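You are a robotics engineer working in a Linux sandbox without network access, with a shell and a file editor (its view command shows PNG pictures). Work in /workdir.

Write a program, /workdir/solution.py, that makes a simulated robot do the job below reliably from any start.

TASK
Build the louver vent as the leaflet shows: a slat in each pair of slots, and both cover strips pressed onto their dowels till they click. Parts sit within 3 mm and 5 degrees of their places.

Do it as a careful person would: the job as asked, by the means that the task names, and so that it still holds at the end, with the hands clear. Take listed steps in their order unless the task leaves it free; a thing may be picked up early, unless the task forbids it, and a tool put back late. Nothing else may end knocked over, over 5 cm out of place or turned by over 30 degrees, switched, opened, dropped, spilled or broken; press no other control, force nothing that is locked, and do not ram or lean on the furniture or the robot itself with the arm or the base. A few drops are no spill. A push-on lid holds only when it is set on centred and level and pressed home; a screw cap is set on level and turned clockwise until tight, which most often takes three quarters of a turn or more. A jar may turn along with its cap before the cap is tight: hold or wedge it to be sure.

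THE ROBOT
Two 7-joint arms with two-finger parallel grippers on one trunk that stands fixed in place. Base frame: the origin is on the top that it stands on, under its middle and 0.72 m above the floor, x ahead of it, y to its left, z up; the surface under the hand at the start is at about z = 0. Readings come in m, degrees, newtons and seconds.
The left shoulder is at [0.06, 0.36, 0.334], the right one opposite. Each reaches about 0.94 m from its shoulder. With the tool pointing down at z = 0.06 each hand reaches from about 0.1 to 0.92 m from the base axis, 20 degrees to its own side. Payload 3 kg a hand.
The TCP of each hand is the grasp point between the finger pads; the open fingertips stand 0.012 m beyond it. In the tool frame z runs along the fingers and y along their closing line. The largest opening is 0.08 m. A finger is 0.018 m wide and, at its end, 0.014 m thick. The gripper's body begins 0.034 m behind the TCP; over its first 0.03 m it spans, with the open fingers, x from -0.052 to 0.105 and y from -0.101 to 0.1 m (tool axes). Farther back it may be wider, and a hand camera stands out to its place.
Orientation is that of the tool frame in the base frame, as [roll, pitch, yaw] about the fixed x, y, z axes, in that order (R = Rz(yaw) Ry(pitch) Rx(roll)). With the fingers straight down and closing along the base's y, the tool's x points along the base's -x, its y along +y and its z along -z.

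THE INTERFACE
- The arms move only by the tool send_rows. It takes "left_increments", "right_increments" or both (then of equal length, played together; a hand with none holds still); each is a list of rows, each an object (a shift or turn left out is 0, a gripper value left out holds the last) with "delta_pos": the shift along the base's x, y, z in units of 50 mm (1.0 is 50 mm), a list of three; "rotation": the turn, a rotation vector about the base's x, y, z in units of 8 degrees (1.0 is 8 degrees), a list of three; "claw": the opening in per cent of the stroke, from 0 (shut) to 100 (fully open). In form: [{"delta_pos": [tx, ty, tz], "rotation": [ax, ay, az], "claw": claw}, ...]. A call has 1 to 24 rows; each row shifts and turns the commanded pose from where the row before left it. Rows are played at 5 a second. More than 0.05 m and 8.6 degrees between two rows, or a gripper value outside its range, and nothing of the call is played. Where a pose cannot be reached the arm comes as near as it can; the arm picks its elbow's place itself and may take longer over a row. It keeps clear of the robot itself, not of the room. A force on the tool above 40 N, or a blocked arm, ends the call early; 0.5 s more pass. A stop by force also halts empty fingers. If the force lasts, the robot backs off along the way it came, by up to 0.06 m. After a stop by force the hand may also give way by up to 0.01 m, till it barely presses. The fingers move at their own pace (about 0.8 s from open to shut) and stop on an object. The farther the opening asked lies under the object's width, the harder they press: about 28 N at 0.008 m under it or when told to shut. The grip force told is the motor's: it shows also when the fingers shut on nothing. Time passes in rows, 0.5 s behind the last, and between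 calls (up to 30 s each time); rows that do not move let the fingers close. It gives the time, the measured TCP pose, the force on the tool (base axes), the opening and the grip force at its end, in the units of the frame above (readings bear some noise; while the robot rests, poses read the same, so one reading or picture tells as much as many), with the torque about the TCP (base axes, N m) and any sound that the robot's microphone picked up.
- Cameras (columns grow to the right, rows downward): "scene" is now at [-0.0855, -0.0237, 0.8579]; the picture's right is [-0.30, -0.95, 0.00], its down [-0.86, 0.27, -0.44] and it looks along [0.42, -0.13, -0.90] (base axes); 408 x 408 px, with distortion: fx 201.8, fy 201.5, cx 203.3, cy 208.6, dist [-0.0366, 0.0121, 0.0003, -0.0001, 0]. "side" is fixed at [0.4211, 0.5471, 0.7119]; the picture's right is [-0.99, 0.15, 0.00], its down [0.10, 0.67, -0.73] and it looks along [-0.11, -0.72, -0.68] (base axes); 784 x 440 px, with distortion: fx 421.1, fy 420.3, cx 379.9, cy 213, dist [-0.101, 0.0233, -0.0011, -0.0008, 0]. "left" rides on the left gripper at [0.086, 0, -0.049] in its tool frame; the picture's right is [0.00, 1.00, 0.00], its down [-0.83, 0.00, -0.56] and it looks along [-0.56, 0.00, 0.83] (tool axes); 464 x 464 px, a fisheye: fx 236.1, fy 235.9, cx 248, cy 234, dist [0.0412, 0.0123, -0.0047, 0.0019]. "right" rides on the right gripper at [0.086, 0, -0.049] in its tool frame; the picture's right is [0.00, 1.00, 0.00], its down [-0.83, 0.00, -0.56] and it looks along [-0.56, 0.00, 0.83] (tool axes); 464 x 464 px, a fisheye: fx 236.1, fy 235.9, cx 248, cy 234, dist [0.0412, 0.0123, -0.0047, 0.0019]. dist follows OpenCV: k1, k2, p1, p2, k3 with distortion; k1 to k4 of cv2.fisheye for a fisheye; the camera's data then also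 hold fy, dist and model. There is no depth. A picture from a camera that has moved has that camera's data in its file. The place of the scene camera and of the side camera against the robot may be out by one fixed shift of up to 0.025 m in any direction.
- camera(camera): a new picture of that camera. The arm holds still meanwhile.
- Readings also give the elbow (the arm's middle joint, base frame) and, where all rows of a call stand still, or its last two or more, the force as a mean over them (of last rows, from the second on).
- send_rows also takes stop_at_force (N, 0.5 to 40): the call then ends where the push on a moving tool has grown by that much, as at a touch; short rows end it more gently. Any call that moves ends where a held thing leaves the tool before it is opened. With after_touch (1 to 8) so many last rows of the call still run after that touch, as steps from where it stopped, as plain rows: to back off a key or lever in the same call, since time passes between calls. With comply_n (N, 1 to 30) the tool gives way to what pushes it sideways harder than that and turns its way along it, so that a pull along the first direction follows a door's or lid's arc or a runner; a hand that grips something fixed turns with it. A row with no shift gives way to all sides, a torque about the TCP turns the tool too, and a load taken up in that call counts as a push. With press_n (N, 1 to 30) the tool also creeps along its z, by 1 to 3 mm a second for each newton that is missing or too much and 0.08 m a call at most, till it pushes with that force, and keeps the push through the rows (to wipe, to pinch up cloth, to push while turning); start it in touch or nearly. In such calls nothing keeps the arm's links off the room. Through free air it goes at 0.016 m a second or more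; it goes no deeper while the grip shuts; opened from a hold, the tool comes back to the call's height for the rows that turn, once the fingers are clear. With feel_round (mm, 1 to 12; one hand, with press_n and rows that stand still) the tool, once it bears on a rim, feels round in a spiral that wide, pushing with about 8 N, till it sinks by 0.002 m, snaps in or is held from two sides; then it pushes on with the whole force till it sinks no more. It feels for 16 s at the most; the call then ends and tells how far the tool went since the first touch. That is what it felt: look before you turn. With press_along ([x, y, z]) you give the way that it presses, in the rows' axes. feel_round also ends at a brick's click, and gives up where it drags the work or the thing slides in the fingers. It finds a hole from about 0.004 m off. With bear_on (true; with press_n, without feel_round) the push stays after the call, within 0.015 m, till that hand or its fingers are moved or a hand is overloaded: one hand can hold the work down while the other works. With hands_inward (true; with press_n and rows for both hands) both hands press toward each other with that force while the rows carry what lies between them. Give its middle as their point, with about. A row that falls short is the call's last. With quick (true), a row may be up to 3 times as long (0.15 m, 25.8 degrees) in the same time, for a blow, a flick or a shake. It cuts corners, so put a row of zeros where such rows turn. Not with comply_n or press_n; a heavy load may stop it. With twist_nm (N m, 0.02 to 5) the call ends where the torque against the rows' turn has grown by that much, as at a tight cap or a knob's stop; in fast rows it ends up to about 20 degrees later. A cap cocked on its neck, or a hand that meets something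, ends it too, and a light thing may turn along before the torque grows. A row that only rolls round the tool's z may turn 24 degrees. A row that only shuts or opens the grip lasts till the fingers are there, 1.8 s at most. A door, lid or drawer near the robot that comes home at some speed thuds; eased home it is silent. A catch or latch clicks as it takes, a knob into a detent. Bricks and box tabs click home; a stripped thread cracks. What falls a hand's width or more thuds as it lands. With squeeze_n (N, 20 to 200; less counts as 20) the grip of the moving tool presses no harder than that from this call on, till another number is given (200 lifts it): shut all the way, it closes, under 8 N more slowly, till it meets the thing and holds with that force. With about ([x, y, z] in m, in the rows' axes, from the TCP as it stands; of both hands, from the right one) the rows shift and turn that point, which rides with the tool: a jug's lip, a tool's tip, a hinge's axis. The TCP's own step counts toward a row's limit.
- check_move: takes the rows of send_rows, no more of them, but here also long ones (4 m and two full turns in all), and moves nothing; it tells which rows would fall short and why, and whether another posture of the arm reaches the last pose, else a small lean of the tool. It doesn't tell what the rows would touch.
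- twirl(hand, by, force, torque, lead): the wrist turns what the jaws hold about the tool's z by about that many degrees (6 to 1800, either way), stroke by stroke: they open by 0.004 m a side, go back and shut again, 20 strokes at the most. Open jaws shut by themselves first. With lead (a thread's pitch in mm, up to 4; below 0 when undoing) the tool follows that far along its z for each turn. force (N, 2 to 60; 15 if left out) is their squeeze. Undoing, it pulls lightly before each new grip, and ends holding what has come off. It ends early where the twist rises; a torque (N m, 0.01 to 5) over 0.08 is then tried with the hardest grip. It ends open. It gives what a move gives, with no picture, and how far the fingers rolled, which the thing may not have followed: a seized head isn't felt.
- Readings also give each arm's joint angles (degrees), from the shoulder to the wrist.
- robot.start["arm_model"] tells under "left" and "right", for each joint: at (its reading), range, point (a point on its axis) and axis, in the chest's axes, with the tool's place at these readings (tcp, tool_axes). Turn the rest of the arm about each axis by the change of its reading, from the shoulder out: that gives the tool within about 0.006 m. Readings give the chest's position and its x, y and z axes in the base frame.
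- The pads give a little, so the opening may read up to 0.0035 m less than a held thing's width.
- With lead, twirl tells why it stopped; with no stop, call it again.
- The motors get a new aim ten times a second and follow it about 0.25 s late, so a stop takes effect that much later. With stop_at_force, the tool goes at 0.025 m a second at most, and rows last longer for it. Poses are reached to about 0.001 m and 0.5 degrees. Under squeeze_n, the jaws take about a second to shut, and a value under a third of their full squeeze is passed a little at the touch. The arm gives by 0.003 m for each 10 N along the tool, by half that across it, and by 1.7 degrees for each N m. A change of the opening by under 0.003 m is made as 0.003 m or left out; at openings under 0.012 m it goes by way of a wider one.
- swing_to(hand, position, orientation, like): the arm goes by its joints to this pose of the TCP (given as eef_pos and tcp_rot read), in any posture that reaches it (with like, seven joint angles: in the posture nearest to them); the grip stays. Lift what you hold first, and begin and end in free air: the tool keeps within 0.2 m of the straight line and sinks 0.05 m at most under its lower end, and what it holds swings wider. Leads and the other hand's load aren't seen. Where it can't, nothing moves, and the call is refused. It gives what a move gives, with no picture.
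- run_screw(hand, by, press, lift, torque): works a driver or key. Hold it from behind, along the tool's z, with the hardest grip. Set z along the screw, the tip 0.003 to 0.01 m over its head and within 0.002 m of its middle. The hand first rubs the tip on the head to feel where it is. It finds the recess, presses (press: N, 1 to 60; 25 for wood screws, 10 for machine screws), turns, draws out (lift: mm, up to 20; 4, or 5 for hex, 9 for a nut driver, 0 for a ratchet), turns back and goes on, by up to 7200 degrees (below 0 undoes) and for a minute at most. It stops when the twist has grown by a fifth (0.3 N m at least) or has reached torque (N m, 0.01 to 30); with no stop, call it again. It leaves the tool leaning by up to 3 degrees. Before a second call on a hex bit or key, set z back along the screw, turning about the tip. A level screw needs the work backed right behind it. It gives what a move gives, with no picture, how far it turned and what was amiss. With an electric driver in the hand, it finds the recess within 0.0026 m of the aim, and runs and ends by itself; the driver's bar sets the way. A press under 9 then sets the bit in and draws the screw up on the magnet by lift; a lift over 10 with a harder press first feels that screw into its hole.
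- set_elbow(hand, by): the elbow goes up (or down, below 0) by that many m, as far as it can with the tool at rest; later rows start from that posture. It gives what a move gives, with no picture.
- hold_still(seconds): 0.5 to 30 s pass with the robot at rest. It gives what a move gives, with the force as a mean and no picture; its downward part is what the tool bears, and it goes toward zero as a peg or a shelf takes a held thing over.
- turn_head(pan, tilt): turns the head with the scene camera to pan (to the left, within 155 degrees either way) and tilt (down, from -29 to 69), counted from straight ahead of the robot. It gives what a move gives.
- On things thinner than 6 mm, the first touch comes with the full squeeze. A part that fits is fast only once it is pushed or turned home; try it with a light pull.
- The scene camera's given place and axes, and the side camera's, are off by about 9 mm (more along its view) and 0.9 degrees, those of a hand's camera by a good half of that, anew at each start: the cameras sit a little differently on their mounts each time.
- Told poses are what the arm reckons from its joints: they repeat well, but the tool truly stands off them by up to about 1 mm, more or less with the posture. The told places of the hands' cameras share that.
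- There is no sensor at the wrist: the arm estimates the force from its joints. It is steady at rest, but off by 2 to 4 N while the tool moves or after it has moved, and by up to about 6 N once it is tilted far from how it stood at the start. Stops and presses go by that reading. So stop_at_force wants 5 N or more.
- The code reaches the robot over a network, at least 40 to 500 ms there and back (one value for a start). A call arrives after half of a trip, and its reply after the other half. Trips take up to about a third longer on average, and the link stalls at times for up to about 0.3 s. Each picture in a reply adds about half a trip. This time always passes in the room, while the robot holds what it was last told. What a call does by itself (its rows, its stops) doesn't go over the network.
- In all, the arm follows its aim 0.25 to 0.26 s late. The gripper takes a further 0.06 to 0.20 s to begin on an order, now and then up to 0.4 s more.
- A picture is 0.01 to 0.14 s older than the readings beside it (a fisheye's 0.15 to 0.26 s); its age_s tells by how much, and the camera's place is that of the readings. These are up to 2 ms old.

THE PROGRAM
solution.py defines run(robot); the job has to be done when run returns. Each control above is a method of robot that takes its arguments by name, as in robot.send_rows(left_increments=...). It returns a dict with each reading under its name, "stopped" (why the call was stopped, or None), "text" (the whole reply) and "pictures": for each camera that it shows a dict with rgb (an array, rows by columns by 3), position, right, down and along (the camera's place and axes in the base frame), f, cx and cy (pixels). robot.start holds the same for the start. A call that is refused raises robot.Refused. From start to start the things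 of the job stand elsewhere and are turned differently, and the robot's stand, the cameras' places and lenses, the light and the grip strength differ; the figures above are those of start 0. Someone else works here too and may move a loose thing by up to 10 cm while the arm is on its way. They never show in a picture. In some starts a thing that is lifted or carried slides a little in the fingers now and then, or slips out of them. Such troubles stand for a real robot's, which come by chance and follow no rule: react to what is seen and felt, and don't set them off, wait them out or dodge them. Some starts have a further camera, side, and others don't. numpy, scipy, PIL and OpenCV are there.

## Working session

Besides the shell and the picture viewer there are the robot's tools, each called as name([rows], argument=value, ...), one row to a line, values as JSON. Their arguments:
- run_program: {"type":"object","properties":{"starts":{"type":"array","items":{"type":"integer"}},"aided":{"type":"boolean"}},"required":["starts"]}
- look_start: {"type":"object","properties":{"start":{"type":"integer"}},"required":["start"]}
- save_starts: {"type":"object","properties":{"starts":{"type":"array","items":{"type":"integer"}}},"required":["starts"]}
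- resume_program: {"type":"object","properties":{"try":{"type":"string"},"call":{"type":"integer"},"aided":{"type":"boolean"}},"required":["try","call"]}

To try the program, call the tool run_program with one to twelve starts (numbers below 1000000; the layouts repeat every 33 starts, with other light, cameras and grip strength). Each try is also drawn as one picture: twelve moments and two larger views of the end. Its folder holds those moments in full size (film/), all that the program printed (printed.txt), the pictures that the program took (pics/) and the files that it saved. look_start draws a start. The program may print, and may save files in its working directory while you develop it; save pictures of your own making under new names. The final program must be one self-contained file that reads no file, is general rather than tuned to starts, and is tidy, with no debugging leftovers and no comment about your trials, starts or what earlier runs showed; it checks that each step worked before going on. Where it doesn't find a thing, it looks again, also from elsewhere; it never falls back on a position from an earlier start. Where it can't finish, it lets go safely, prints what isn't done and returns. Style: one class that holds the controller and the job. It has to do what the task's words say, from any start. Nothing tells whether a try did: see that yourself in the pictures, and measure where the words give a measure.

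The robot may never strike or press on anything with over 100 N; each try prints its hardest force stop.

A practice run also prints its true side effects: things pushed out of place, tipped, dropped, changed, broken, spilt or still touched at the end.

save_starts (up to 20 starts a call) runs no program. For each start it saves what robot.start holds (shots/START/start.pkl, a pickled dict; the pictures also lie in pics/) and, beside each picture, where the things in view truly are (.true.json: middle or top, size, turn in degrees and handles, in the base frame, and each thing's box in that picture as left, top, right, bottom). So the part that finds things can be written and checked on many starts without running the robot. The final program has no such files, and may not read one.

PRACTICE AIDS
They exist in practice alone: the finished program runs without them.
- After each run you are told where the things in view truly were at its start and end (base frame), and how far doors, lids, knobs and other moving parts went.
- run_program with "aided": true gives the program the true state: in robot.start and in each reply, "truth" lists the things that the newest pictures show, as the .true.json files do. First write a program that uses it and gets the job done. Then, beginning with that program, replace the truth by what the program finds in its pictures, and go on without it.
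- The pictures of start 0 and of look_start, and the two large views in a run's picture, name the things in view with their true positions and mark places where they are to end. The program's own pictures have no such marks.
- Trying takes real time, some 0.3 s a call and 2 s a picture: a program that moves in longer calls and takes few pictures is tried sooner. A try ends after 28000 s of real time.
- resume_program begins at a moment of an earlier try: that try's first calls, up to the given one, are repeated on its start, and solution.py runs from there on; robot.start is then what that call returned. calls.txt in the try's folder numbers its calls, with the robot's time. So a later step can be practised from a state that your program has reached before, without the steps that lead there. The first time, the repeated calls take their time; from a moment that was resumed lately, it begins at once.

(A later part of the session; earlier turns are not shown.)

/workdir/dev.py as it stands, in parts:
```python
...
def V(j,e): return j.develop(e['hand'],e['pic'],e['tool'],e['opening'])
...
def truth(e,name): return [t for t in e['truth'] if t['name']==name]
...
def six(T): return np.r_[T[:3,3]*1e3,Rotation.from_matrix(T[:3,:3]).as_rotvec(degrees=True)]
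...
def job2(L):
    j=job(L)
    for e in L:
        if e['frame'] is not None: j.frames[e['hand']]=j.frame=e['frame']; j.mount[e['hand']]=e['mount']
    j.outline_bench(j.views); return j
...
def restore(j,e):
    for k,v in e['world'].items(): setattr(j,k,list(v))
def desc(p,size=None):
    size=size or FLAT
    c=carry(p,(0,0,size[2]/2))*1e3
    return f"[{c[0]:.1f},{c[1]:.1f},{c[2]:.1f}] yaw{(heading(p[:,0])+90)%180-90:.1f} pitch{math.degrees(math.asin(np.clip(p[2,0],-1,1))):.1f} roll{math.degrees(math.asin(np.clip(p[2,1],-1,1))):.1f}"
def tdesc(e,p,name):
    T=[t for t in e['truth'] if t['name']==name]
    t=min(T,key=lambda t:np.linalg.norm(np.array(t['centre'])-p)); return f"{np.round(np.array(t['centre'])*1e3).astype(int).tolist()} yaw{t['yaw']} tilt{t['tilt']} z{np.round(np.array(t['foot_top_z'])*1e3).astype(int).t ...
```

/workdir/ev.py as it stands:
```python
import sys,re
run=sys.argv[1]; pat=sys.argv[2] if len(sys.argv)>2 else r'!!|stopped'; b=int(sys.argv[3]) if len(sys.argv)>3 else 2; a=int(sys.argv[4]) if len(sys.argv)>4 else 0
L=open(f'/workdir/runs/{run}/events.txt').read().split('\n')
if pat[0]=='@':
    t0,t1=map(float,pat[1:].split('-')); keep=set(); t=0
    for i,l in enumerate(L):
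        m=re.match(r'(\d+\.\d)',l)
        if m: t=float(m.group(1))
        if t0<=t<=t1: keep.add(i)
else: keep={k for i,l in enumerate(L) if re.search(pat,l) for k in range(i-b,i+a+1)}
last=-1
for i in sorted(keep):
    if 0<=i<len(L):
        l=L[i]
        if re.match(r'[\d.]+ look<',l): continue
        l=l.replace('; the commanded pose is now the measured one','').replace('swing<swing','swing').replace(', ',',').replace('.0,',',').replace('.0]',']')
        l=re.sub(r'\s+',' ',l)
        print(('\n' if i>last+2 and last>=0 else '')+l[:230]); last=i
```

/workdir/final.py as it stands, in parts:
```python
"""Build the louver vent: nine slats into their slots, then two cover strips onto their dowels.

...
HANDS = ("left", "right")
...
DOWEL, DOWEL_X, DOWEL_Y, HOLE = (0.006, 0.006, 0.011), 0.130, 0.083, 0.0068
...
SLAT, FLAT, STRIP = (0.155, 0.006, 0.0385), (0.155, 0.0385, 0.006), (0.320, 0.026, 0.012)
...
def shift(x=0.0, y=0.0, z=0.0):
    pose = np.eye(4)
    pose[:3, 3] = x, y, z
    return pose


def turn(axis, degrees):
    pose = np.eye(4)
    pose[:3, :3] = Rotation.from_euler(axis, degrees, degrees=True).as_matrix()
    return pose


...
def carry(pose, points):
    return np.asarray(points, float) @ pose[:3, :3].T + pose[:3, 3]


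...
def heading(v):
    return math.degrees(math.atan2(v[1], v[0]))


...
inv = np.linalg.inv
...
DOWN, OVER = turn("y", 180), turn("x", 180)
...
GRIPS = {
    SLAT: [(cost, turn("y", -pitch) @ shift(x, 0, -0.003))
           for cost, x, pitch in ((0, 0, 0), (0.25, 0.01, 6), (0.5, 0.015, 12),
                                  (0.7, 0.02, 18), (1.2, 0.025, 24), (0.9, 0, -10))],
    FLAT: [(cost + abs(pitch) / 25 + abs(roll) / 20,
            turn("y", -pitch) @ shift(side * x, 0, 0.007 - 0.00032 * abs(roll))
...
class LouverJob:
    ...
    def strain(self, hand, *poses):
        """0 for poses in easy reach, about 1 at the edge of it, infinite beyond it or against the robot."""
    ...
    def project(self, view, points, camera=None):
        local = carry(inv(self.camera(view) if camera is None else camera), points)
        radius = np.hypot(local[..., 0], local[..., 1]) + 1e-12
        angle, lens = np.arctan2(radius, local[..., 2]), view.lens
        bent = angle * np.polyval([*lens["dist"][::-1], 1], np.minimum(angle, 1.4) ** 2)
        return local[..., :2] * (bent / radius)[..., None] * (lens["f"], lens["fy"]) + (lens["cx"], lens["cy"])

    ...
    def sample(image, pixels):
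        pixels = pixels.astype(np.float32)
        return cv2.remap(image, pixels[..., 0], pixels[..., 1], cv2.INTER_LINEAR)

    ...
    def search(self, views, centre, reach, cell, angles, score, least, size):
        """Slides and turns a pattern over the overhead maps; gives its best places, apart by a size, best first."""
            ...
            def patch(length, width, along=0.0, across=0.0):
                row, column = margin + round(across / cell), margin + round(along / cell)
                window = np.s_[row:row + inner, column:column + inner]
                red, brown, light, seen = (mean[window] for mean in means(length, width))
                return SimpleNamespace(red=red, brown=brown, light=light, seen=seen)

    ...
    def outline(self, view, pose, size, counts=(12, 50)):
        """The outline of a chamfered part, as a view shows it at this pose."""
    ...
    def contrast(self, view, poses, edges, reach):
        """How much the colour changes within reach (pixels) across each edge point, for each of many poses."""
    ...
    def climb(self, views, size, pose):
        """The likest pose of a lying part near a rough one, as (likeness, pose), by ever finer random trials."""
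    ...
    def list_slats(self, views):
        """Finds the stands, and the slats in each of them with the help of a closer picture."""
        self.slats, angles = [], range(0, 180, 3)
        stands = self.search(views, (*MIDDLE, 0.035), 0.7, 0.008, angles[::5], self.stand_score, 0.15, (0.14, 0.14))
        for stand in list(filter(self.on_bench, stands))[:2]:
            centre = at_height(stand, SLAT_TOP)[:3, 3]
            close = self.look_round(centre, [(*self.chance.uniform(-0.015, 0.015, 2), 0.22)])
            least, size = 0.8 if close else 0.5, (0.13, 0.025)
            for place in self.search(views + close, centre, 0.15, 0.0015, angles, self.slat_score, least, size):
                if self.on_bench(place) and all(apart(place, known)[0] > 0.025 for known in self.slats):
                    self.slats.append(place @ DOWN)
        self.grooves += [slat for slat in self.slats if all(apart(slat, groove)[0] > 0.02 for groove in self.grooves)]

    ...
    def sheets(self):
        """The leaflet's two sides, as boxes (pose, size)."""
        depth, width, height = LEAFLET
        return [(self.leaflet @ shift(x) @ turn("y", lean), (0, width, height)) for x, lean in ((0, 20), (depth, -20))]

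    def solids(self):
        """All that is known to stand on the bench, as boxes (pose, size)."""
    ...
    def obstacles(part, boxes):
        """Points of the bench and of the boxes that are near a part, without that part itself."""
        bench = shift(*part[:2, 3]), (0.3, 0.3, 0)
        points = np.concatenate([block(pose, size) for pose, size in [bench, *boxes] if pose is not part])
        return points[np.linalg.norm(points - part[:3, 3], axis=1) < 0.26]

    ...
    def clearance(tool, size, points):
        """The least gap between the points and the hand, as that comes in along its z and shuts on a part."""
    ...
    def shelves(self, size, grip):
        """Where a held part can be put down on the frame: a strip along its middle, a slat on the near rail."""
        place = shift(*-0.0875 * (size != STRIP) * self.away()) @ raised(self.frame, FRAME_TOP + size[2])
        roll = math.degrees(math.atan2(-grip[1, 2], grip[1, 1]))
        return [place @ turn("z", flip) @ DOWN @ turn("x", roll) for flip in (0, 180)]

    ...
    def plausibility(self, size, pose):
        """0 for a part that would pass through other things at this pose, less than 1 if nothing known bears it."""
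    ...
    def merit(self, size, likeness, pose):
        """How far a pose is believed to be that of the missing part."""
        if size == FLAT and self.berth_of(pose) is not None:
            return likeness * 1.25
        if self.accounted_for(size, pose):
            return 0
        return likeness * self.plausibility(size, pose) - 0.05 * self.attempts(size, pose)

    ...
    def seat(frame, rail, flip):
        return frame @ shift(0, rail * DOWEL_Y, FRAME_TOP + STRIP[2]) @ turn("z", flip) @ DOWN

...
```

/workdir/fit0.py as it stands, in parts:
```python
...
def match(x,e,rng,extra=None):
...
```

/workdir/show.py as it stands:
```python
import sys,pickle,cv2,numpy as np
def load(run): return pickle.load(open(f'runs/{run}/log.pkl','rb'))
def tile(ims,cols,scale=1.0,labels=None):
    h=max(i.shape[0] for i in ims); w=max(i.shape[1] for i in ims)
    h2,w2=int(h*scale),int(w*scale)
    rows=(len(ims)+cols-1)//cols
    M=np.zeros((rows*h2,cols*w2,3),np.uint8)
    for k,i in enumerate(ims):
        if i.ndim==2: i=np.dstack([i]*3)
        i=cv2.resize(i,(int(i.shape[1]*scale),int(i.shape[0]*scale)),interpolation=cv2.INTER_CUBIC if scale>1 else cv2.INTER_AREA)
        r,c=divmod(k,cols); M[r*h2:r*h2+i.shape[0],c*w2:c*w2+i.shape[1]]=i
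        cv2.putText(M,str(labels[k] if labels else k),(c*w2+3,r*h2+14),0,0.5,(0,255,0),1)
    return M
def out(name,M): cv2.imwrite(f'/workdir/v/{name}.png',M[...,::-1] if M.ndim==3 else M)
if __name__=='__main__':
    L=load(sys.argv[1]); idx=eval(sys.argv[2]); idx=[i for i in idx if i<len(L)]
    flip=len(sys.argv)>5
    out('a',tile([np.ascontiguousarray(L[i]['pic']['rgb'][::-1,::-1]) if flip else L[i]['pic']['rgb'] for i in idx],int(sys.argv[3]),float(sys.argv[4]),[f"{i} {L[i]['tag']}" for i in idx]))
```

View /workdir/v/a.png

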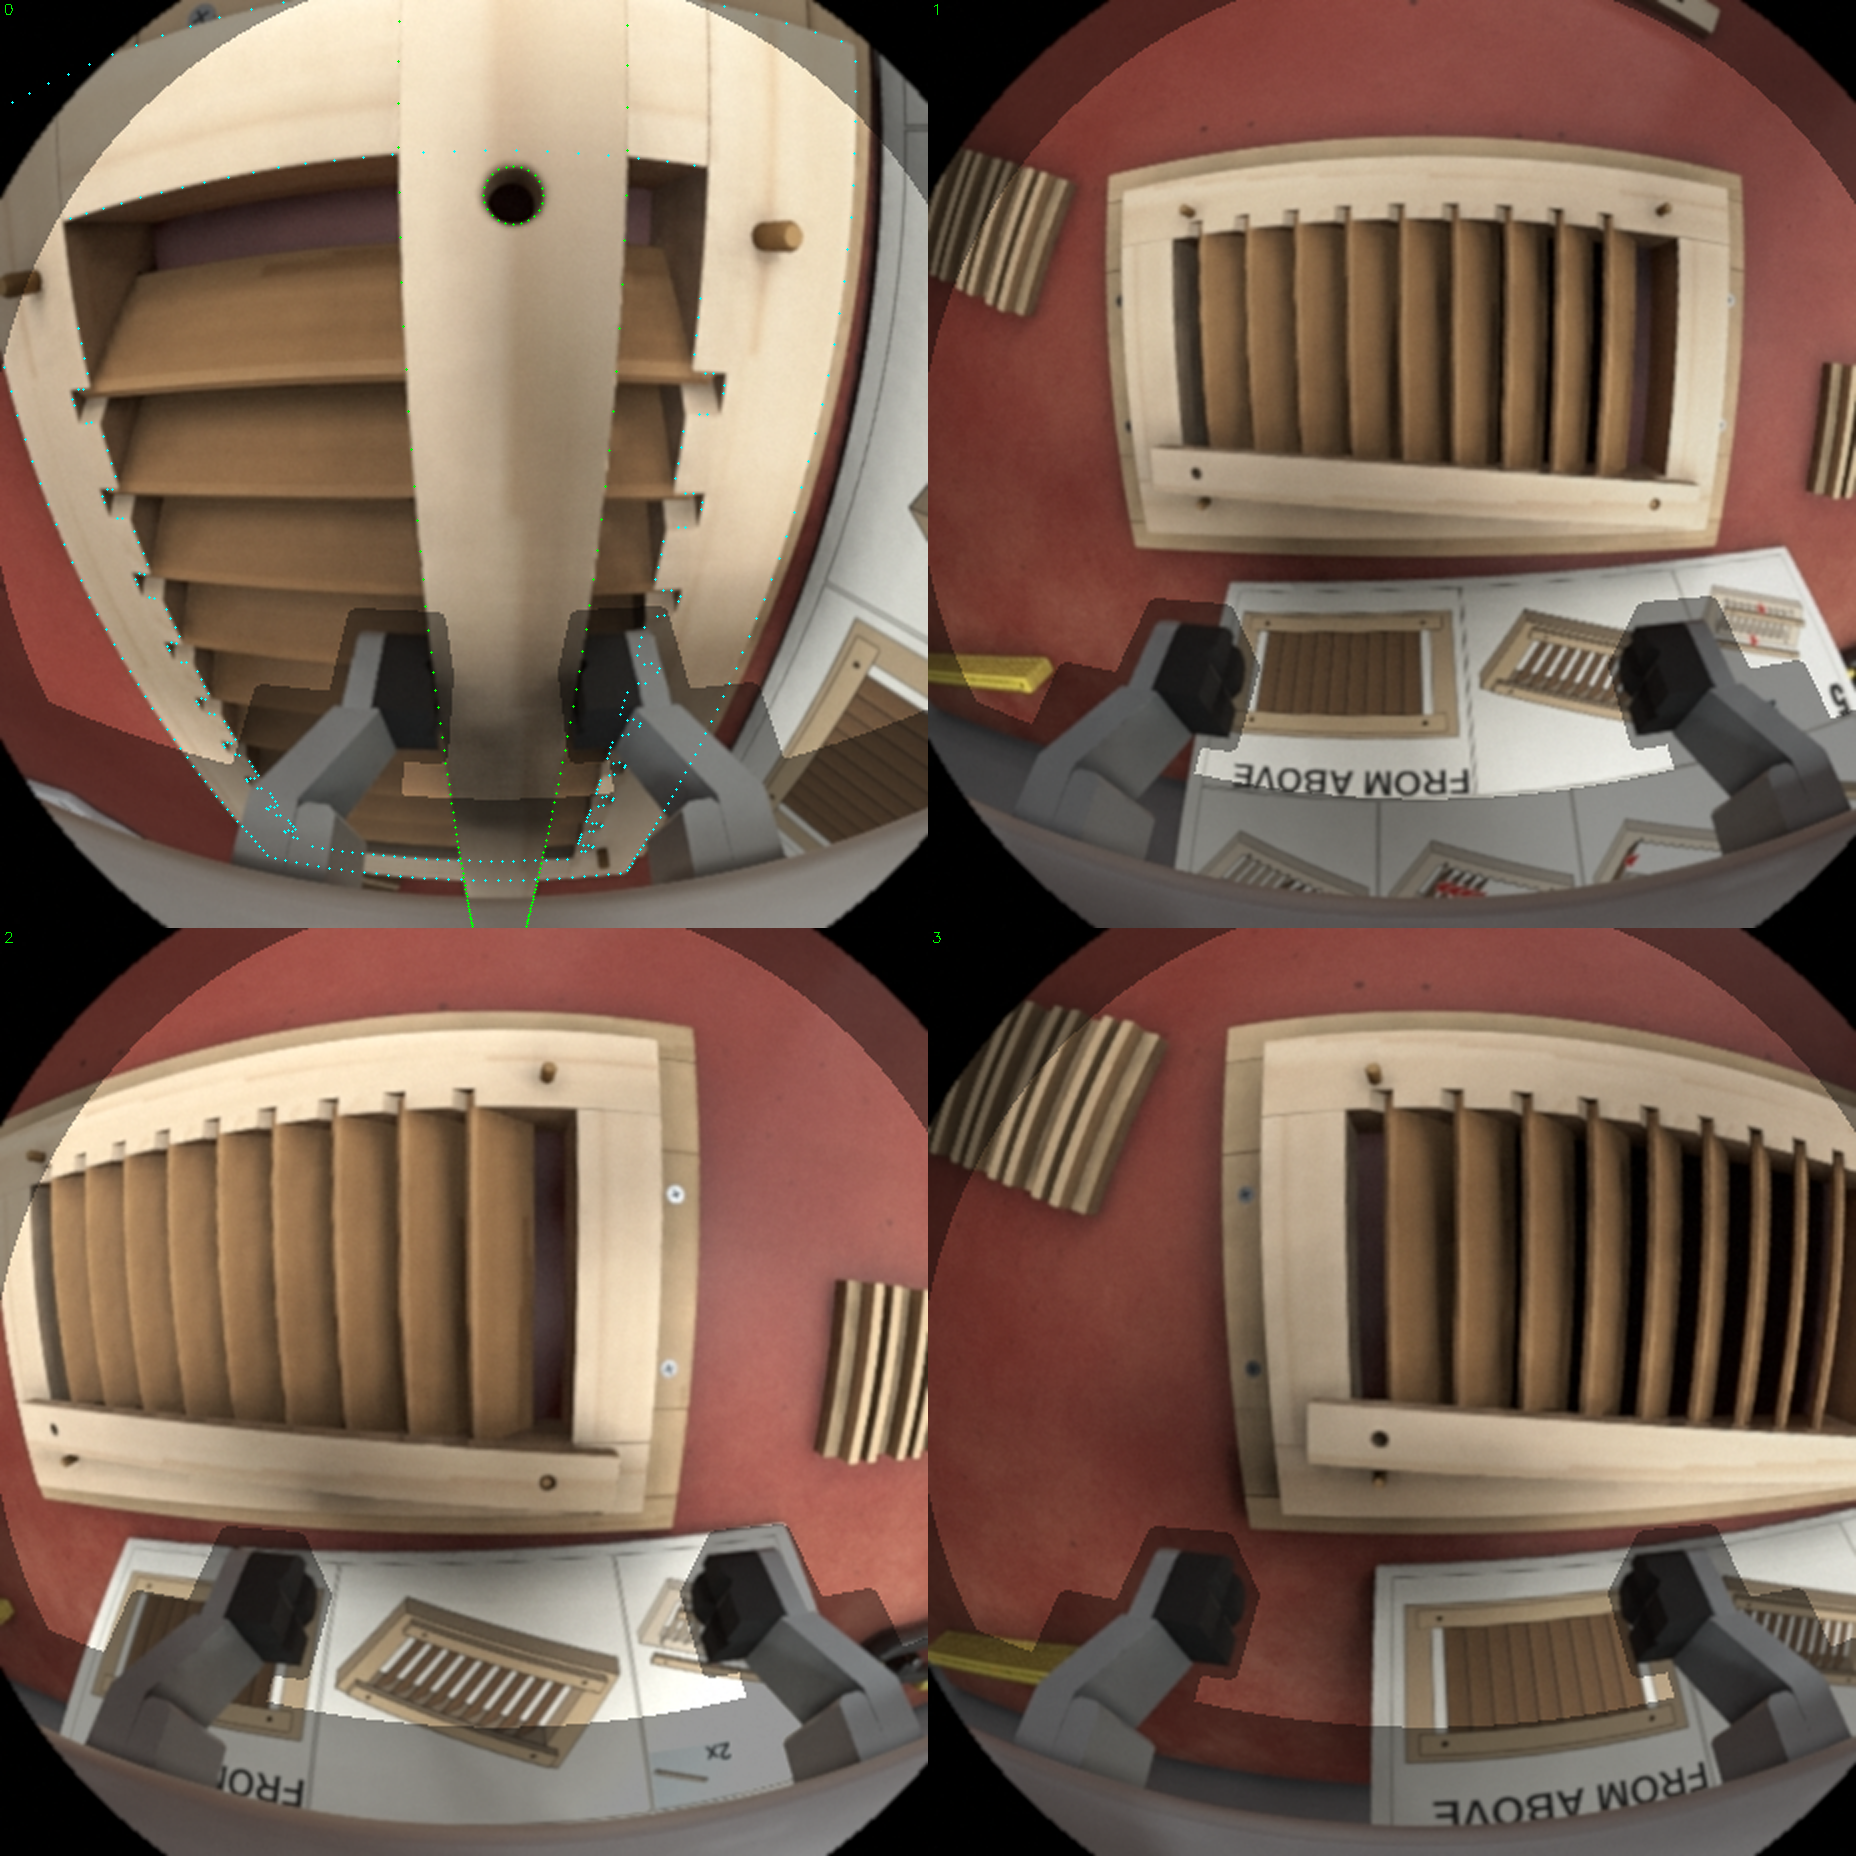

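```bash
cd /workdir && python3 ev.py 039_start103 @462-478 | cut -c1-200; cat > q39.py <<'E'
from dev import *
L=load('039_start103'); j=job2(L)
for k,e in enumerate(L):
    if e.get('stray') and k>50:
        size,c,p=e['stray']; print(k,None if p is None else desc(p,STRIP))
e=L[55]; restore(j,e); p=e['stray'][2]
for seed,l,pose in sorted(e['climbs'],key=lambda x:-x[1])[:6]: print(round(l,3),round(j.merit(STRIP,l,pose),3),desc(pose,STRIP))
pts=j.obstacles(p,j.solids())
for (rank,grip),flip in itertools.product(GRIPS[STRIP],(0,180)):
    g=p@turn('z',flip)@inv(grip); print(round(rank,2),flip,round(j.clearance(g,STRIP,pts)*1e3,1),round(j.clearance(g,STRIP,j.obstacles(p,j.sheets()))*1e3,1),[round(j.strain(h,g),2) for h in HANDS],end=' | ')
print(six(j.leaflet))
E
python3 q39.py
```

```text
463.0 move<settle<take l [252.8,75.3,36.2] [179.7,-9.9,86.8] F=[0.8,-0.5,0.4] o=0.0343 q=[55,13,0,158,-22,17,-17] 
464.2 move<settle<take l [252.7,76.5,36.1] [179.7,-10,86.8] F=[0.8,0.3,1.1] o=0.0343 q=[54,13,0,158,-22,17,-17] 
465.4 move<settle<take l [253,76,35.8] [-179.8,-9.9,86.7] F=[1,-0.6,0.9] o=0.0343 q=[54,13,1,158,-21,17,-18] 
467.0 move<take<fetch l [253.2,76.7,14.6] [-179.8,-9.9,86.8] F=[1.8,0.5,0.3] o=0.0343 q=[55,18,-2,157,-24,14,-16] 
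468.3 grip<take<fetch l [253.3,76.4,14.5] [-179.8,-9.9,86.8] F=[2,0.5,0.4] o=0.0253 q=[55,18,-2,157,-24,14,-16] 
469.9 move<take<fetch l [253.3,76.3,35.3] [-179.8,-9.9,86.8] F=[2,0,-1.3] o=0.0253 q=[54,14,1,158,-22,17,-18] 
471.3 move<withdraw<bring l [252.6,76.4,104.4] [-179.8,-10,86.8] F=[-0.1,0.6,-0.7] o=0.0253 q=[51,-2,5,161,-11,29,-26] 
473.5 move<sweep<<genexpr> l [476.6,70.7,104.8] [-179.8,-9.8,90] F=[0.1,1,-0.3] o=0.0253 q=[42,18,-5,132,-10,37,-45] 
474.5 move<bring<set_strip l [476.9,70.8,72.6] [-179.9,-9.8,90] F=[-0.6,1,-1] o=0.0253 q=[42,23,-5,131,-11,33,-44] 
475.4 look#51 present left
 fit n=144 met=0.73 [-0.5 -0.3 -0.3] [ 0. 0.2 -0.1]
 fit n=144 met=0.73 [-0. -0. -0.] [ 0. -0. 0.]
 fit n=390 met=0.94 [-0.8 0.1 0.3] [-0. 0. -0.1]
477.0 move<set_strip<build_strips l [526.4,72.6,72.1] [-179.5,-9.8,88.5] F=[-4.7,0,-0.3] o=0.0257 q=[38,27,-5,123,-10,36,-50] 
55 [584.2,41.9,16.6] yaw-87.2 pitch-0.1 roll83.6
59 [581.5,44.8,21.4] yaw-86.3 pitch-1.2 roll84.5
63 [579.4,72.8,13.5] yaw-88.0 pitch0.4 roll61.0
67 [579.1,77.9,13.1] yaw-87.7 pitch0.6 roll60.2
71 [577.5,71.7,16.8] yaw-88.7 pitch1.8 roll60.8
75 [583.1,47.8,19.4] yaw-86.5 pitch-1.1 roll87.3
79 [583.5,43.9,17.2] yaw-86.6 pitch-0.7 roll84.6
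83 [578.9,60.3,15.1] yaw-87.8 pitch0.5 roll59.7
87 [605.3,36.4,6.0] yaw-86.9 pitch0.0 roll0.0
91 [598.2,42.9,17.7] yaw-85.6 pitch-4.0 roll-29.4
95 None
0.629 0.629 [584.2,41.9,16.6] yaw-87.2 pitch-0.1 roll83.6
0.627 0.627 [584.8,42.9,16.0] yaw-87.4 pitch0.3 roll83.3
0.328 0.328 [597.7,44.7,16.3] yaw-87.6 pitch-0.4 roll10.9
0.311 0.311 [596.6,43.2,16.5] yaw-87.3 pitch0.0 roll31.7
0.29 0.29 [596.2,44.6,16.1] yaw-89.5 pitch3.6 roll31.3
0.289 0.289 [598.7,40.3,12.4] yaw-86.1 pitch-2.3 roll29.7
0.62 0 -33.9 -33.9 [inf, inf] | 0.62 180 -34.0 -34.0 [inf, inf] | 1.02 0 -33.8 -33.8 [inf, inf] | 1.02 180 -33.8 -33.8 [inf, inf] | 0.0 0 -34.0 -34.0 [inf, inf] | 0.0 180 -33.8 -33.8 [inf, inf] | 0.4 0 -34.0 -34.0 [inf, inf] | 0.4 180 -33.6 -33.6 [inf, inf] | 0.8 0 -33.9 -33.9 [inf, inf] | 0.8 180 -33.8 -33.8 [inf, inf] | 0.4 0 -34.0 -34.0 [inf, inf] | 0.4 180 -34.0 -34.0 [inf, inf] | 0.3 0 -33.8 -33.8 [inf, inf] | 0.3 180 -33.5 -33.5 [inf, inf] | 0.7 0 -33.9 -33.9 [inf, inf] | 0.7 180 -34.0 -34.0 [inf, inf] | 1.1 0 -34.0 -34.0 [inf, inf] | 1.1 180 -34.0 -34.0 [inf, inf] | 0.7 0 -34.0 -34.0 [inf, inf] | 0.7 180 -33.9 -33.9 [inf, inf] | 0.53 0 -33.8 -33.8 [inf, inf] | 0.53 180 -34.0 -34.0 [inf, inf] | 0.93 0 -34.0 -34.0 [inf, inf] | 0.93 180 -33.7 -33.7 [inf, inf] | 1.33 0 -34.0 -34.0 [inf, inf] | 1.33 180 -34.0 -34.0 [inf, inf] | 0.93 0 -33.9 -33.9 [inf, inf] | 0.93 180 -33.8 -33.8 [inf, inf] | 0.75 0 -33.9 -33.9 [inf, inf] | 0.75 180 -33.4 -33.4 [inf, inf] | 1.15 0 -34.0 -34.0 [inf, inf] | 1.15 180 -33.7 -33.7 [inf, inf] | 1.55 0 -34.0 -34.0 [inf, inf] | 1.55 180 -33.8 -33.8 [inf, inf] | 1.15 0 -33.8 -33.8 [inf, inf] | 1.15 180 -33.9 -33.9 [inf, inf] | [591.36  92.99  -0.05   0.     0.     1.68]
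```

```bash
cd /workdir && cat > q40.py <<'E'
from dev import *
L=load('039_start103'); j=job2(L)
for k in (55,59):
    e=L[k]; restore(j,e); vs=[V(j,x) for x in L[k-3:k+1]]
    true=shift(0.518,0.021,0.048)@turn('z',-94.2)@OVER
    for i in range(3):
        l,p=j.climb(vs,STRIP,true); print('true',round(l,3),desc(p,STRIP),j.plausibility(STRIP,p))
    for seed,l,pose in e['climbs']: print(desc(seed,STRIP),'->',round(l,3),round(j.merit(STRIP,l,pose),3),desc(pose,STRIP)) if k==55 else 0
    for v in vs:
        ed=j.outline(v,true,STRIP,(4,12)); c=j.contrast(v,p[None],ed,1.4)[0].reshape(-1,4).mean(1); print(c)
E
python3 q40.py
```

```text
true 0.231 [522.0,3.5,29.9] yaw85.8 pitch0.8 roll12.8 0
true 0.22 [521.6,5.6,29.8] yaw85.6 pitch2.1 roll1.7 0
true 0.231 [521.2,-4.5,30.4] yaw86.0 pitch-1.5 roll-20.6 0
[527.6,21.4,42.3] yaw-89.9 pitch0.0 roll-0.0 -> 0.198 0.0 [521.8,15.8,34.2] yaw87.5 pitch5.4 roll-18.4
[655.2,30.3,2.0] yaw69.0 pitch-0.0 roll0.0 -> 0.053 0.053 [654.5,32.8,1.5] yaw70.5 pitch0.4 roll1.2
[600.6,41.3,2.0] yaw-87.0 pitch-0.0 roll0.0 -> 0.311 0.311 [596.6,43.2,16.5] yaw-87.3 pitch0.0 roll31.7
[523.6,21.4,2.0] yaw90.0 pitch-0.0 roll0.0 -> 0.212 0.0 [522.2,6.8,29.0] yaw85.3 pitch2.6 roll8.3
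[556.0,24.5,2.0] yaw84.0 pitch-0.0 roll0.0 -> 0.137 0.0 [550.5,25.5,25.2] yaw87.6 pitch4.5 roll5.5
[612.8,43.0,2.0] yaw87.0 pitch-0.0 roll0.0 -> 0.29 0.29 [596.2,44.6,16.1] yaw-89.5 pitch3.6 roll31.3
[517.6,3.4,22.0] yaw90.0 pitch-0.0 roll0.0 -> 0.228 0.0 [521.9,2.5,30.0] yaw86.3 pitch-0.1 roll9.2
[644.0,34.6,22.0] yaw69.0 pitch-0.0 roll0.0 -> 0.069 0.069 [657.0,32.9,11.5] yaw71.3 pitch-0.8 roll-43.6
[593.6,39.4,22.0] yaw90.0 pitch-0.0 roll0.0 -> 0.627 0.627 [584.8,42.9,16.0] yaw-87.4 pitch0.3 roll83.3
[526.3,-9.1,22.0] yaw-81.0 pitch-0.0 roll0.0 -> 0.094 0.0 [539.3,-23.5,32.9] yaw-82.9 pitch-6.7 roll-16.7
[545.2,52.5,22.0] yaw87.0 pitch-0.0 roll0.0 -> 0.189 0.0 [554.4,66.4,17.1] yaw88.2 pitch3.3 roll0.7
[361.6,43.4,42.0] yaw90.0 pitch-0.0 roll0.0 -> 0.213 0.213 [361.7,32.5,40.3] yaw-90.0 pitch-1.9 roll0.5
[519.5,40.4,42.0] yaw84.0 pitch-0.0 roll0.0 -> 0.231 0.0 [524.8,47.5,33.0] yaw84.4 pitch3.5 roll17.5
[538.8,44.9,42.0] yaw87.0 pitch-0.0 roll0.0 -> 0.241 0.0 [524.3,47.3,34.1] yaw85.1 pitch1.5 roll-22.8
[581.6,55.4,42.0] yaw90.0 pitch-0.0 roll0.0 -> 0.272 0.272 [570.7,62.6,42.2] yaw-89.6 pitch5.5 roll84.2
[529.6,45.4,42.0] yaw90.0 pitch-0.0 roll0.0 -> 0.22 0.0 [524.9,45.3,31.8] yaw86.8 pitch-3.3 roll17.4
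[639.6,45.4,2.0] yaw90.0 pitch-0.0 roll0.0 -> 0.0 0.0 [638.0,52.6,42.8] yaw-90.0 pitch-0.7 roll-4.0
[369.6,-34.6,2.0] yaw90.0 pitch-0.0 roll0.0 -> 0.179 0.0 [353.6,-22.1,14.7] yaw-89.6 pitch-0.1 roll-13.9
[535.6,1.3,2.0] yaw78.0 pitch-0.0 roll0.0 -> 0.104 0.0 [526.4,0.8,16.7] yaw80.9 pitch5.5 roll9.4
[553.3,43.7,2.0] yaw69.0 pitch-0.0 roll0.0 -> -0.023 -0.0 [551.3,43.3,15.1] yaw71.2 pitch0.6 roll53.9
[608.1,13.6,2.0] yaw-87.0 pitch-0.0 roll0.0 -> 0.289 0.289 [598.7,40.3,12.4] yaw-86.1 pitch-2.3 roll29.7
[613.6,39.4,22.0] yaw90.0 pitch-0.0 roll0.0 -> 0.328 0.328 [597.7,44.7,16.3] yaw-87.6 pitch-0.4 roll10.9
[358.3,19.5,22.0] yaw-75.0 pitch-0.0 roll0.0 -> 0.144 0.0 [350.6,16.8,31.1] yaw-84.3 pitch10.4 roll-15.7
[367.6,51.4,22.0] yaw90.0 pitch-0.0 roll0.0 -> 0.22 0.0 [353.1,46.7,36.6] yaw-89.4 pitch0.9 roll-17.6
[460.7,154.2,22.0] yaw-21.0 pitch-0.0 roll0.0 -> 0.001 0.0 [475.1,151.4,43.9] yaw-21.8 pitch6.8 roll24.0
[517.6,66.4,22.0] yaw-75.0 pitch-0.0 roll0.0 -> 0.052 0.0 [530.4,55.4,26.4] yaw-78.1 pitch-3.0 roll53.9
[360.1,44.7,42.0] yaw-87.0 pitch-0.0 roll0.0 -> 0.174 0.0 [356.1,52.7,38.5] yaw-86.6 pitch5.1 roll6.6
[543.8,38.2,42.0] yaw-75.0 pitch-0.0 roll0.0 -> -0.066 -0.0 [556.8,64.3,31.6] yaw-74.3 pitch4.0 roll-4.5
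[496.8,-8.5,42.0] yaw72.0 pitch-0.0 roll0.0 -> 0.057 0.0 [519.5,-9.1,28.1] yaw74.7 pitch2.6 roll54.7
[587.6,41.4,42.0] yaw90.0 pitch-0.0 roll0.0 -> 0.629 0.629 [584.2,41.9,16.6] yaw-87.2 pitch-0.1 roll83.6
[548.6,55.1,42.0] yaw-81.0 pitch-0.0 roll0.0 -> 0.075 0.0 [547.8,34.7,27.4] yaw-84.3 pitch-8.0 roll-5.4
[0.12 0.13 0.11 0.24 0.12 0.32 0.34 0.38]
[0.19 0.57 0.19 0.04 0.06 0.47 0.31 0.3 ]
[0.   0.28 0.07 0.04 0.01 0.66 0.12 0.05]
[2.62 0.08 0.1  0.08 0.15 0.47 0.59 0.38]
true 0.232 [521.1,20.4,38.1] yaw85.3 pitch1.5 roll-23.2 0
true 0.236 [521.2,21.7,38.2] yaw85.1 pitch2.1 roll-20.1 0
true 0.237 [521.2,22.0,37.9] yaw85.0 pitch2.5 roll-20.6 0
[0.01 0.05 0.13 0.21 0.2  0.3  0.41 0.46]
[0.04 3.99 0.18 0.04 0.2  0.39 0.42 0.51]
[0.   0.04 0.08 0.06 0.01 0.56 0.44 0.08]
[4.12 0.18 0.1  0.09 0.27 0.64 0.7  0.48]
```

```bash
cd /workdir && cat > q41.py <<'E'
from dev import *
def holes_score(patch):
    dark=[patch(0.018,0.018,a).light-patch(0.004,0.004,a).light for a in (-DOWEL_X,DOWEL_X)]
    return np.minimum(dark,1).sum(axis=0)*(np.min(dark,axis=0)>0.1)
L=load('039_start103'); j=job2(L)
import inspect
for k in (55,59,63):
    e=L[k]; restore(j,e); vs=[V(j,x) for x in L[k-3:k+1]]
    for z in (0.048,0.054):
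        t=time.time()
        f=j.search(vs,(0.445,0.021,z),0.14,0.0013,np.arange(78,102,0.6),holes_score,0.25,(0.02,0.004))
        print(k,z,round(time.time()-t,1),[desc(p@DOWN,STRIP)[:28] for p in f[:5]])
    for name,p in (('true',shift(0.518,0.021,0.048)@turn('z',-94.2)@OVER),('near rail',j.seat(j.frame,-1,0)),('near rail',j.seat(j.frame,1,0))):
        ring=np.array([[(s*DOWEL_X+x,y,0) for x,y in ((0,0),(.008,0),(-.008,0),(0,.008),(0,-.008))] for s in (-1,1)])
        R=[]
        for v in vs:
            px=j.project(v,carry(p,ring)); l=j.sample(v.light,px); R.append((l[:,1:].mean(1)-l[:,0])*j.sample(v.clear,px)[:,0])
        print('  ',name,np.array(R).T.round(2).tolist())
E
python3 q41.py
```

```text
Traceback (most recent call last):
  File "/workdir/q41.py", line 11, in <module>
    f=j.search(vs,(0.445,0.021,z),0.14,0.0013,np.arange(78,102,0.6),holes_score,0.25,(0.02,0.004))
  File "sol", line 464, in search
  File "/workdir/q41.py", line 4, in holes_score
    return np.minimum(dark,1).sum(axis=0)*(np.min(dark,axis=0)>0.1)
           ~~~~~~~~~~^^^^^^^^
ValueError: setting an array element with a sequence. The requested array has an inhomogeneous shape after 2 dimensions. The detected shape was (2, 217) + inhomogeneous part.
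```

```bash
cd /workdir && sed -i 's/(0.02,0.004))/(0.27,0.004))/' q41.py && python3 q41.py
```

```text
55 0.048 0.7 ['[493.2,23.4,42.0] yaw88.2 pi', '[502.1,23.4,42.0] yaw-87.6 p', '[518.1,22.2,42.0] yaw85.8 pi', '[489.2,23.6,42.0] yaw90.0 pi', '[532.0,19.9,42.0] yaw79.8 pi']
55 0.054 0.8 ['[490.5,22.6,48.0] yaw88.8 pi', '[499.6,22.6,48.0] yaw-87.0 p', '[486.6,24.0,48.0] yaw-89.4 p', '[528.1,20.6,48.0] yaw79.8 pi', '[515.5,22.3,48.0] yaw85.8 pi']
   true [[0.49000000953674316, 0.46000000834465027, -0.0, 0.0], [0.9599999785423279, 0.6899999976158142, 0.0, 1.25]]
   near rail [[0.2800000011920929, 0.0, 0.10999999940395355, 0.20000000298023224], [0.2800000011920929, 0.36000001430511475, -0.0, 0.0]]
   near rail [[0.1899999976158142, 0.05000000074505806, 0.0, 0.11999999731779099], [0.5, 0.41999998688697815, -0.0, 0.0]]
59 0.048 0.7 ['[490.6,25.7,42.0] yaw89.4 pi', '[532.0,19.9,42.0] yaw79.8 pi', '[486.5,25.8,42.0] yaw-88.8 p', '[508.4,23.5,42.0] yaw81.6 pi', '[518.1,22.2,42.0] yaw85.8 pi']
59 0.054 0.8 ['[490.6,26.5,48.0] yaw88.8 pi', '[485.2,27.0,48.0] yaw-88.8 p', '[481.1,26.8,48.0] yaw-87.0 p', '[529.4,20.3,48.0] yaw79.8 pi', '[515.5,22.3,48.0] yaw85.8 pi']
   true [[0.4699999988079071, 0.4699999988079071, 0.0, 0.41999998688697815], [1.090000033378601, 0.6600000262260437, 0.0, 1.4800000190734863]]
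   near rail [[0.27000001072883606, -0.0, 0.10000000149011612, 0.23999999463558197], [0.2800000011920929, 0.28999999165534973, 0.009999999776482582, 0.0]]
   near rail [[0.30000001192092896, 0.029999999329447746, -0.0, 0.12999999523162842], [0.47999998927116394, 0.4300000071525574, 0.0, 0.4099999964237213]]
63 0.048 0.7 ['[532.0,19.9,42.0] yaw79.8 pi', '[508.4,23.5,42.0] yaw81.6 pi', '[518.1,22.2,42.0] yaw85.8 pi', '[490.6,25.7,42.0] yaw89.4 pi', '[486.5,25.8,42.0] yaw-88.8 p']
63 0.054 0.8 ['[489.3,27.0,48.0] yaw89.4 pi', '[485.2,27.0,48.0] yaw-88.8 p', '[481.1,26.8,48.0] yaw-87.0 p', '[529.6,21.6,48.0] yaw79.8 pi', '[504.6,23.4,48.0] yaw81.0 pi']
   true [[0.5299999713897705, 0.47999998927116394, -0.0, 0.41999998688697815], [1.190000057220459, 0.5799999833106995, 0.0, 1.2999999523162842]]
   near rail [[0.20000000298023224, -0.0, 0.05999999865889549, 0.20999999344348907], [0.3100000023841858, 0.23999999463558197, -0.009999999776482582, 0.0]]
   near rail [[0.20000000298023224, 0.009999999776482582, -0.0, 0.1599999964237213], [0.5400000214576721, 0.4699999988079071, -0.0, 0.4099999964237213]]
```

```bash
cd /workdir && cat > q42.py <<'E'
from dev import *
def holes_score(patch):
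    def darkness(along):
        rim = [patch(0.004, 0.004, along + x, y).light for x, y in ((0.008, 0), (-0.008, 0), (0, 0.008), (0, -0.008))]
        hole = patch(0.004, 0.004, along)
        return (np.min(rim, axis=0) - hole.light) * hole.seen
    holes = darkness(-DOWEL_X), darkness(DOWEL_X)
    r = np.sum(holes, axis=0) * (np.min(holes, axis=0) > 0.1); best.append((r.max(),*[h.flat[r.argmax()] for h in holes])); return r
for run in ['runs/039_start103']+sorted(glob.glob('runs/02[6-9]*')+glob.glob('runs/03*')):
    try: L=load(os.path.basename(run))
    except Exception: continue
    ks=[k for k,e in enumerate(L) if e.get('stray') and e['stray'][0]==STRIP and 'world' in e and k>2][:3]
    if not ks: continue
    try: j=job2(L)
    except Exception: continue
    for k in ks:
        e=L[k]; restore(j,e); vs=[V(j,x) for x in L[k-3:k+1] if x['tag']=='look_round']
        for z in (0.05,):
            best=[]
            f=j.search(vs,carry(j.frame,(0,0,z)),0.12,0.0013,heading(j.frame[:,0])+np.arange(-9,9.1,0.6),holes_score,0.4,(0.3,0.01))
            print(run[5:],k,np.round(max(best),2),[desc(p@DOWN,STRIP)[:27] for p in f[:2]],'| stray',e['stray'][2] is not None and desc(e['stray'][2],STRIP)[:27], '|', tdesc(e,(f[0] if f else j.frame)[:3,3],'cover strip') if e['truth'] and truth(e,'cover strip') else '')
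E
python3 q42.py 2>&1 | cut -c1-220
```

```text
039_start103 55 [1.72 0.59 1.12] ['[516.3,21.9,44.0] yaw86.0 p', '[500.4,22.2,44.0] yaw-86.8 '] | stray [584.2,41.9,16.6] yaw-87.2  | 
039_start103 59 [1.73 0.58 1.16] ['[517.6,21.8,44.0] yaw86.0 p', '[506.9,23.9,44.0] yaw81.2 p'] | stray [581.5,44.8,21.4] yaw-86.3  | 
039_start103 63 [1.63 0.55 1.09] ['[516.3,21.9,44.0] yaw86.0 p', '[505.6,24.1,44.0] yaw81.2 p'] | stray [579.4,72.8,13.5] yaw-88.0  | 
032_start11 50 [0.69 0.41 0.28] ['[385.3,35.6,44.0] yaw86.9 p', '[472.0,36.4,44.0] yaw-84.7 '] | stray [283.8,130.3,6.0] yaw-87.0  | [284, 131, 6] yaw-87.0 tilt0 z[0, 12]
032_start8 70 [3.04 1.53 1.51] ['[463.4,-77.8,44.0] yaw87.2 ', '[480.2,-77.8,44.0] yaw-85.0'] | stray [588.3,-74.5,21.6] yaw-87.9 | [463, -78, 42] yaw-93.0 tilt0 z[36, 48]
032_start8 74 [2.79 1.5  1.29] ['[463.4,-77.8,44.0] yaw87.2 ', '[480.2,-77.8,44.0] yaw-85.0'] | stray [463.1,-104.4,38.9] yaw87.4 | [463, -78, 42] yaw-93.0 tilt0 z[36, 48]
032_start8 82 [2.48 0.9  1.58] ['[442.4,-53.6,44.0] yaw-89.8', '[454.4,-51.3,44.0] yaw-85.0'] | stray [442.8,-53.0,42.0] yaw-89.7 | [443, -53, 41] yaw-90.0 tilt0 z[34, 48]
033_start18 95 [1.69 1.04 0.66] ['[360.5,-29.9,44.0] yaw-89.6', '[371.8,-28.9,44.0] yaw-84.2'] | stray [360.8,-30.9,49.0] yaw-89.0 | [361, -30, 48] yaw91.0 tilt2 z[36, 60]
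033_start22 103 [0.52 0.42 0.11] ['[299.1,13.2,43.9] yaw89.5 p', '[407.1,-26.4,43.9] yaw85.3 '] | stray [89.3,-52.9,6.0] yaw-79.8 p | [478, 20, 42] yaw-90.0 tilt0 z[36, 48]
033_start29 66 [0.85 0.28 0.57] ['[354.1,77.2,44.0] yaw-89.6 ', '[375.8,133.8,44.0] yaw86.8 '] | stray [258.2,174.2,6.0] yaw87.0 p | [258, 175, 6] yaw87.0 tilt0 z[0, 12]
035_start40 45 [0.29 0.16 0.13] [] | stray [274.0,405.2,6.0] yaw-89.9  | [528, 71, 42] yaw-90.0 tilt0 z[36, 48]
035_start40 48 [-0.    0.01 -0.05] [] | stray [273.9,404.3,6.0] yaw89.9 p | [528, 71, 42] yaw-90.0 tilt0 z[36, 48]
035_start40 51 [ 0.    0.01 -0.07] [] | stray [274.1,403.5,6.0] yaw89.9 p | [528, 71, 42] yaw-90.0 tilt0 z[36, 48]
039_start103 55 [1.72 0.59 1.12] ['[516.3,21.9,44.0] yaw86.0 p', '[500.4,22.2,44.0] yaw-86.8 '] | stray [584.2,41.9,16.6] yaw-87.2  | 
039_start103 59 [1.73 0.58 1.16] ['[517.6,21.8,44.0] yaw86.0 p', '[506.9,23.9,44.0] yaw81.2 p'] | stray [581.5,44.8,21.4] yaw-86.3  | 
039_start103 63 [1.63 0.55 1.09] ['[516.3,21.9,44.0] yaw86.0 p', '[505.6,24.1,44.0] yaw81.2 p'] | stray [579.4,72.8,13.5] yaw-88.0  | 
039_start105 53 [1.06 0.71 0.35] ['[374.3,-39.8,44.0] yaw-81.9', '[361.3,-43.7,44.0] yaw-86.7'] | stray [239.8,-138.3,6.0] yaw89.5  | 
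039_start105 57 [0.95 0.64 0.3 ] ['[374.3,-39.8,44.0] yaw-81.9', '[355.3,-38.7,44.0] yaw89.1 '] | stray [221.4,-124.8,6.0] yaw-84.9 | 
```

```bash
cd /workdir && cat > q43.py <<'E'
from dev import *
for run in sorted(glob.glob('runs/034*')+glob.glob('runs/035*')):
    L=load(os.path.basename(run))
    S=[(c,tuple(t['centre'][:2]),t['yaw']) for c,T in L[0]['trail'] for t in T if t['name']=='leaflet']
    F=[t for c,T in L[0]['trail'] for t in T if t['name']=='louver frame'][0]
    print(run[5:],round(S[0][1][0]-0.0965-F['centre'][0],3),S[0][1:],S[-1], len({s[1:] for s in S}))
E
python3 q43.py; cat > q44.py <<'E'
import re,glob,numpy as np
from scipy.spatial.transform import Rotation as R
np.set_printoptions(suppress=True,precision=1,linewidth=200)
o=[]
for f in sorted(glob.glob('runs/03[459]*/events.txt')):
    L=[l for l in open(f).read().split('\n') if re.match(r'[\d.]+ \S+ [lr] \[',l)]
    P=lambda l:[np.array(eval(x)) for x in re.findall(r'\[([-\d., ]+)\]',l)[:4]]
    for i,l in enumerate(L):
        if ' grip<set_strip' in l:
            k=max(m for m in range(i) if 'settle<set_strip' in L[m]); a,b=P(L[k]),P(L[i-1])
            o.append((np.linalg.norm(b[0]-a[0]+(0,0,15)),np.degrees((R.from_euler('xyz',a[1],degrees=True).inv()*R.from_euler('xyz',b[1],degrees=True)).magnitude()),i-k-2,*(b[0]-a[0]+(0,0,15))))
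o=np.array(o); print(len(o)); print(o[np.argsort(-o[:,0])[:8]]); print(o[np.argsort(-o[:,1])[:5]]); print((o[:,2]>0).sum())
E
python3 q44.py
```

```text
034_start0 0.16 ((0.702, -0.117), -93.0) (702.8, (0.702, -0.117), -93.0) 1
034_start1 0.15 ((0.692, 0.199), -90.0) (521.1, (0.692, 0.199), -90.0) 1
034_start14 0.168 ((0.71, -0.051), -95.0) (461.2, (0.71, -0.051), -95.0) 1
034_start15 0.143 ((0.635, 0.065), -90.0) (548.4, (0.635, 0.065), -90.0) 1
034_start17 0.161 ((0.703, -0.111), -94.0) (731.1, (0.703, -0.111), -94.0) 1
034_start22 0.181 ((0.673, 0.057), -91.0) (473.5, (0.673, 0.057), -91.0) 1
034_start26 0.15 ((0.692, -0.122), -95.0) (485.4, (0.692, -0.122), -95.0) 1
034_start29 0.162 ((0.704, 0.143), -87.0) (506.7, (0.704, 0.143), -87.0) 1
034_start3 0.154 ((0.696, 0.084), -89.0) (462.1, (0.696, 0.084), -89.0) 1
034_start31 0.147 ((0.689, 0.125), -89.0) (566.3, (0.689, 0.125), -89.0) 1
034_start32 0.179 ((0.721, -0.004), -90.0) (621.2, (0.721, -0.004), -90.0) 1
034_start4 0.146 ((0.687, 0.097), -88.0) (494.8, (0.687, 0.097), -88.0) 1
035_start35 0.177 ((0.719, -0.001), -90.0) (525.4, (0.719, -0.001), -90.0) 1
035_start38 0.164 ((0.706, -0.041), -85.0) (532.1, (0.706, -0.041), -85.0) 1
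035_start39 0.181 ((0.723, -0.118), -91.0) (568.4, (0.723, -0.118), -91.0) 1
035_start40 0.152 ((0.694, 0.026), -88.0) (683.6, (0.694, 0.026), -88.0) 1
035_start41 0.155 ((0.697, -0.085), -87.0) (665.4, (0.697, -0.085), -87.0) 1
035_start42 0.172 ((0.714, -0.11), -91.0) (492.5, (0.714, -0.11), -91.0) 1
035_start43 0.159 ((0.651, -0.129), -94.0) (462.4, (0.651, -0.129), -94.0) 1
035_start46 0.151 ((0.693, 0.014), -93.0) (790.8, (0.693, 0.014), -93.0) 1
035_start49 0.162 ((0.704, -0.074), -93.0) (457.5, (0.704, -0.074), -93.0) 1
035_start56 0.159 ((0.701, 0.081), -83.0) (546.7, (0.701, 0.081), -83.0) 1
035_start63 0.145 ((0.686, 0.035), -89.0) (594.6, (0.686, 0.035), -89.0) 1
035_start94 0.114 ((0.618, 0.09), -44.0) (437.3, (0.618, 0.09), -44.0) 1
71
[[ 4.9  2.1  1.  -4.9 -0.1 -0.6]
 [ 2.2  0.5  0.   0.2 -0.4  2.2]
 [ 2.2  2.9  1.  -0.9 -1.8  0.9]
 [ 2.1  0.1  0.   0.3  0.6  2. ]
 [ 2.   0.6  1.  -1.5 -1.1  0.8]
 [ 2.   0.9  1.  -1.2  0.9  1.3]
 [ 1.9  0.5  0.  -0.5 -0.8  1.6]
 [ 1.8  0.5  0.   0.7  0.1  1.7]]
[[ 2.2  2.9  1.  -0.9 -1.8  0.9]
 [ 4.9  2.1  1.  -4.9 -0.1 -0.6]
 [ 0.9  0.9  1.   0.3  0.6  0.6]
 [ 2.   0.9  1.  -1.2  0.9  1.3]
 [ 0.9  0.6  0.   0.  -0.4  0.8]]
8
```

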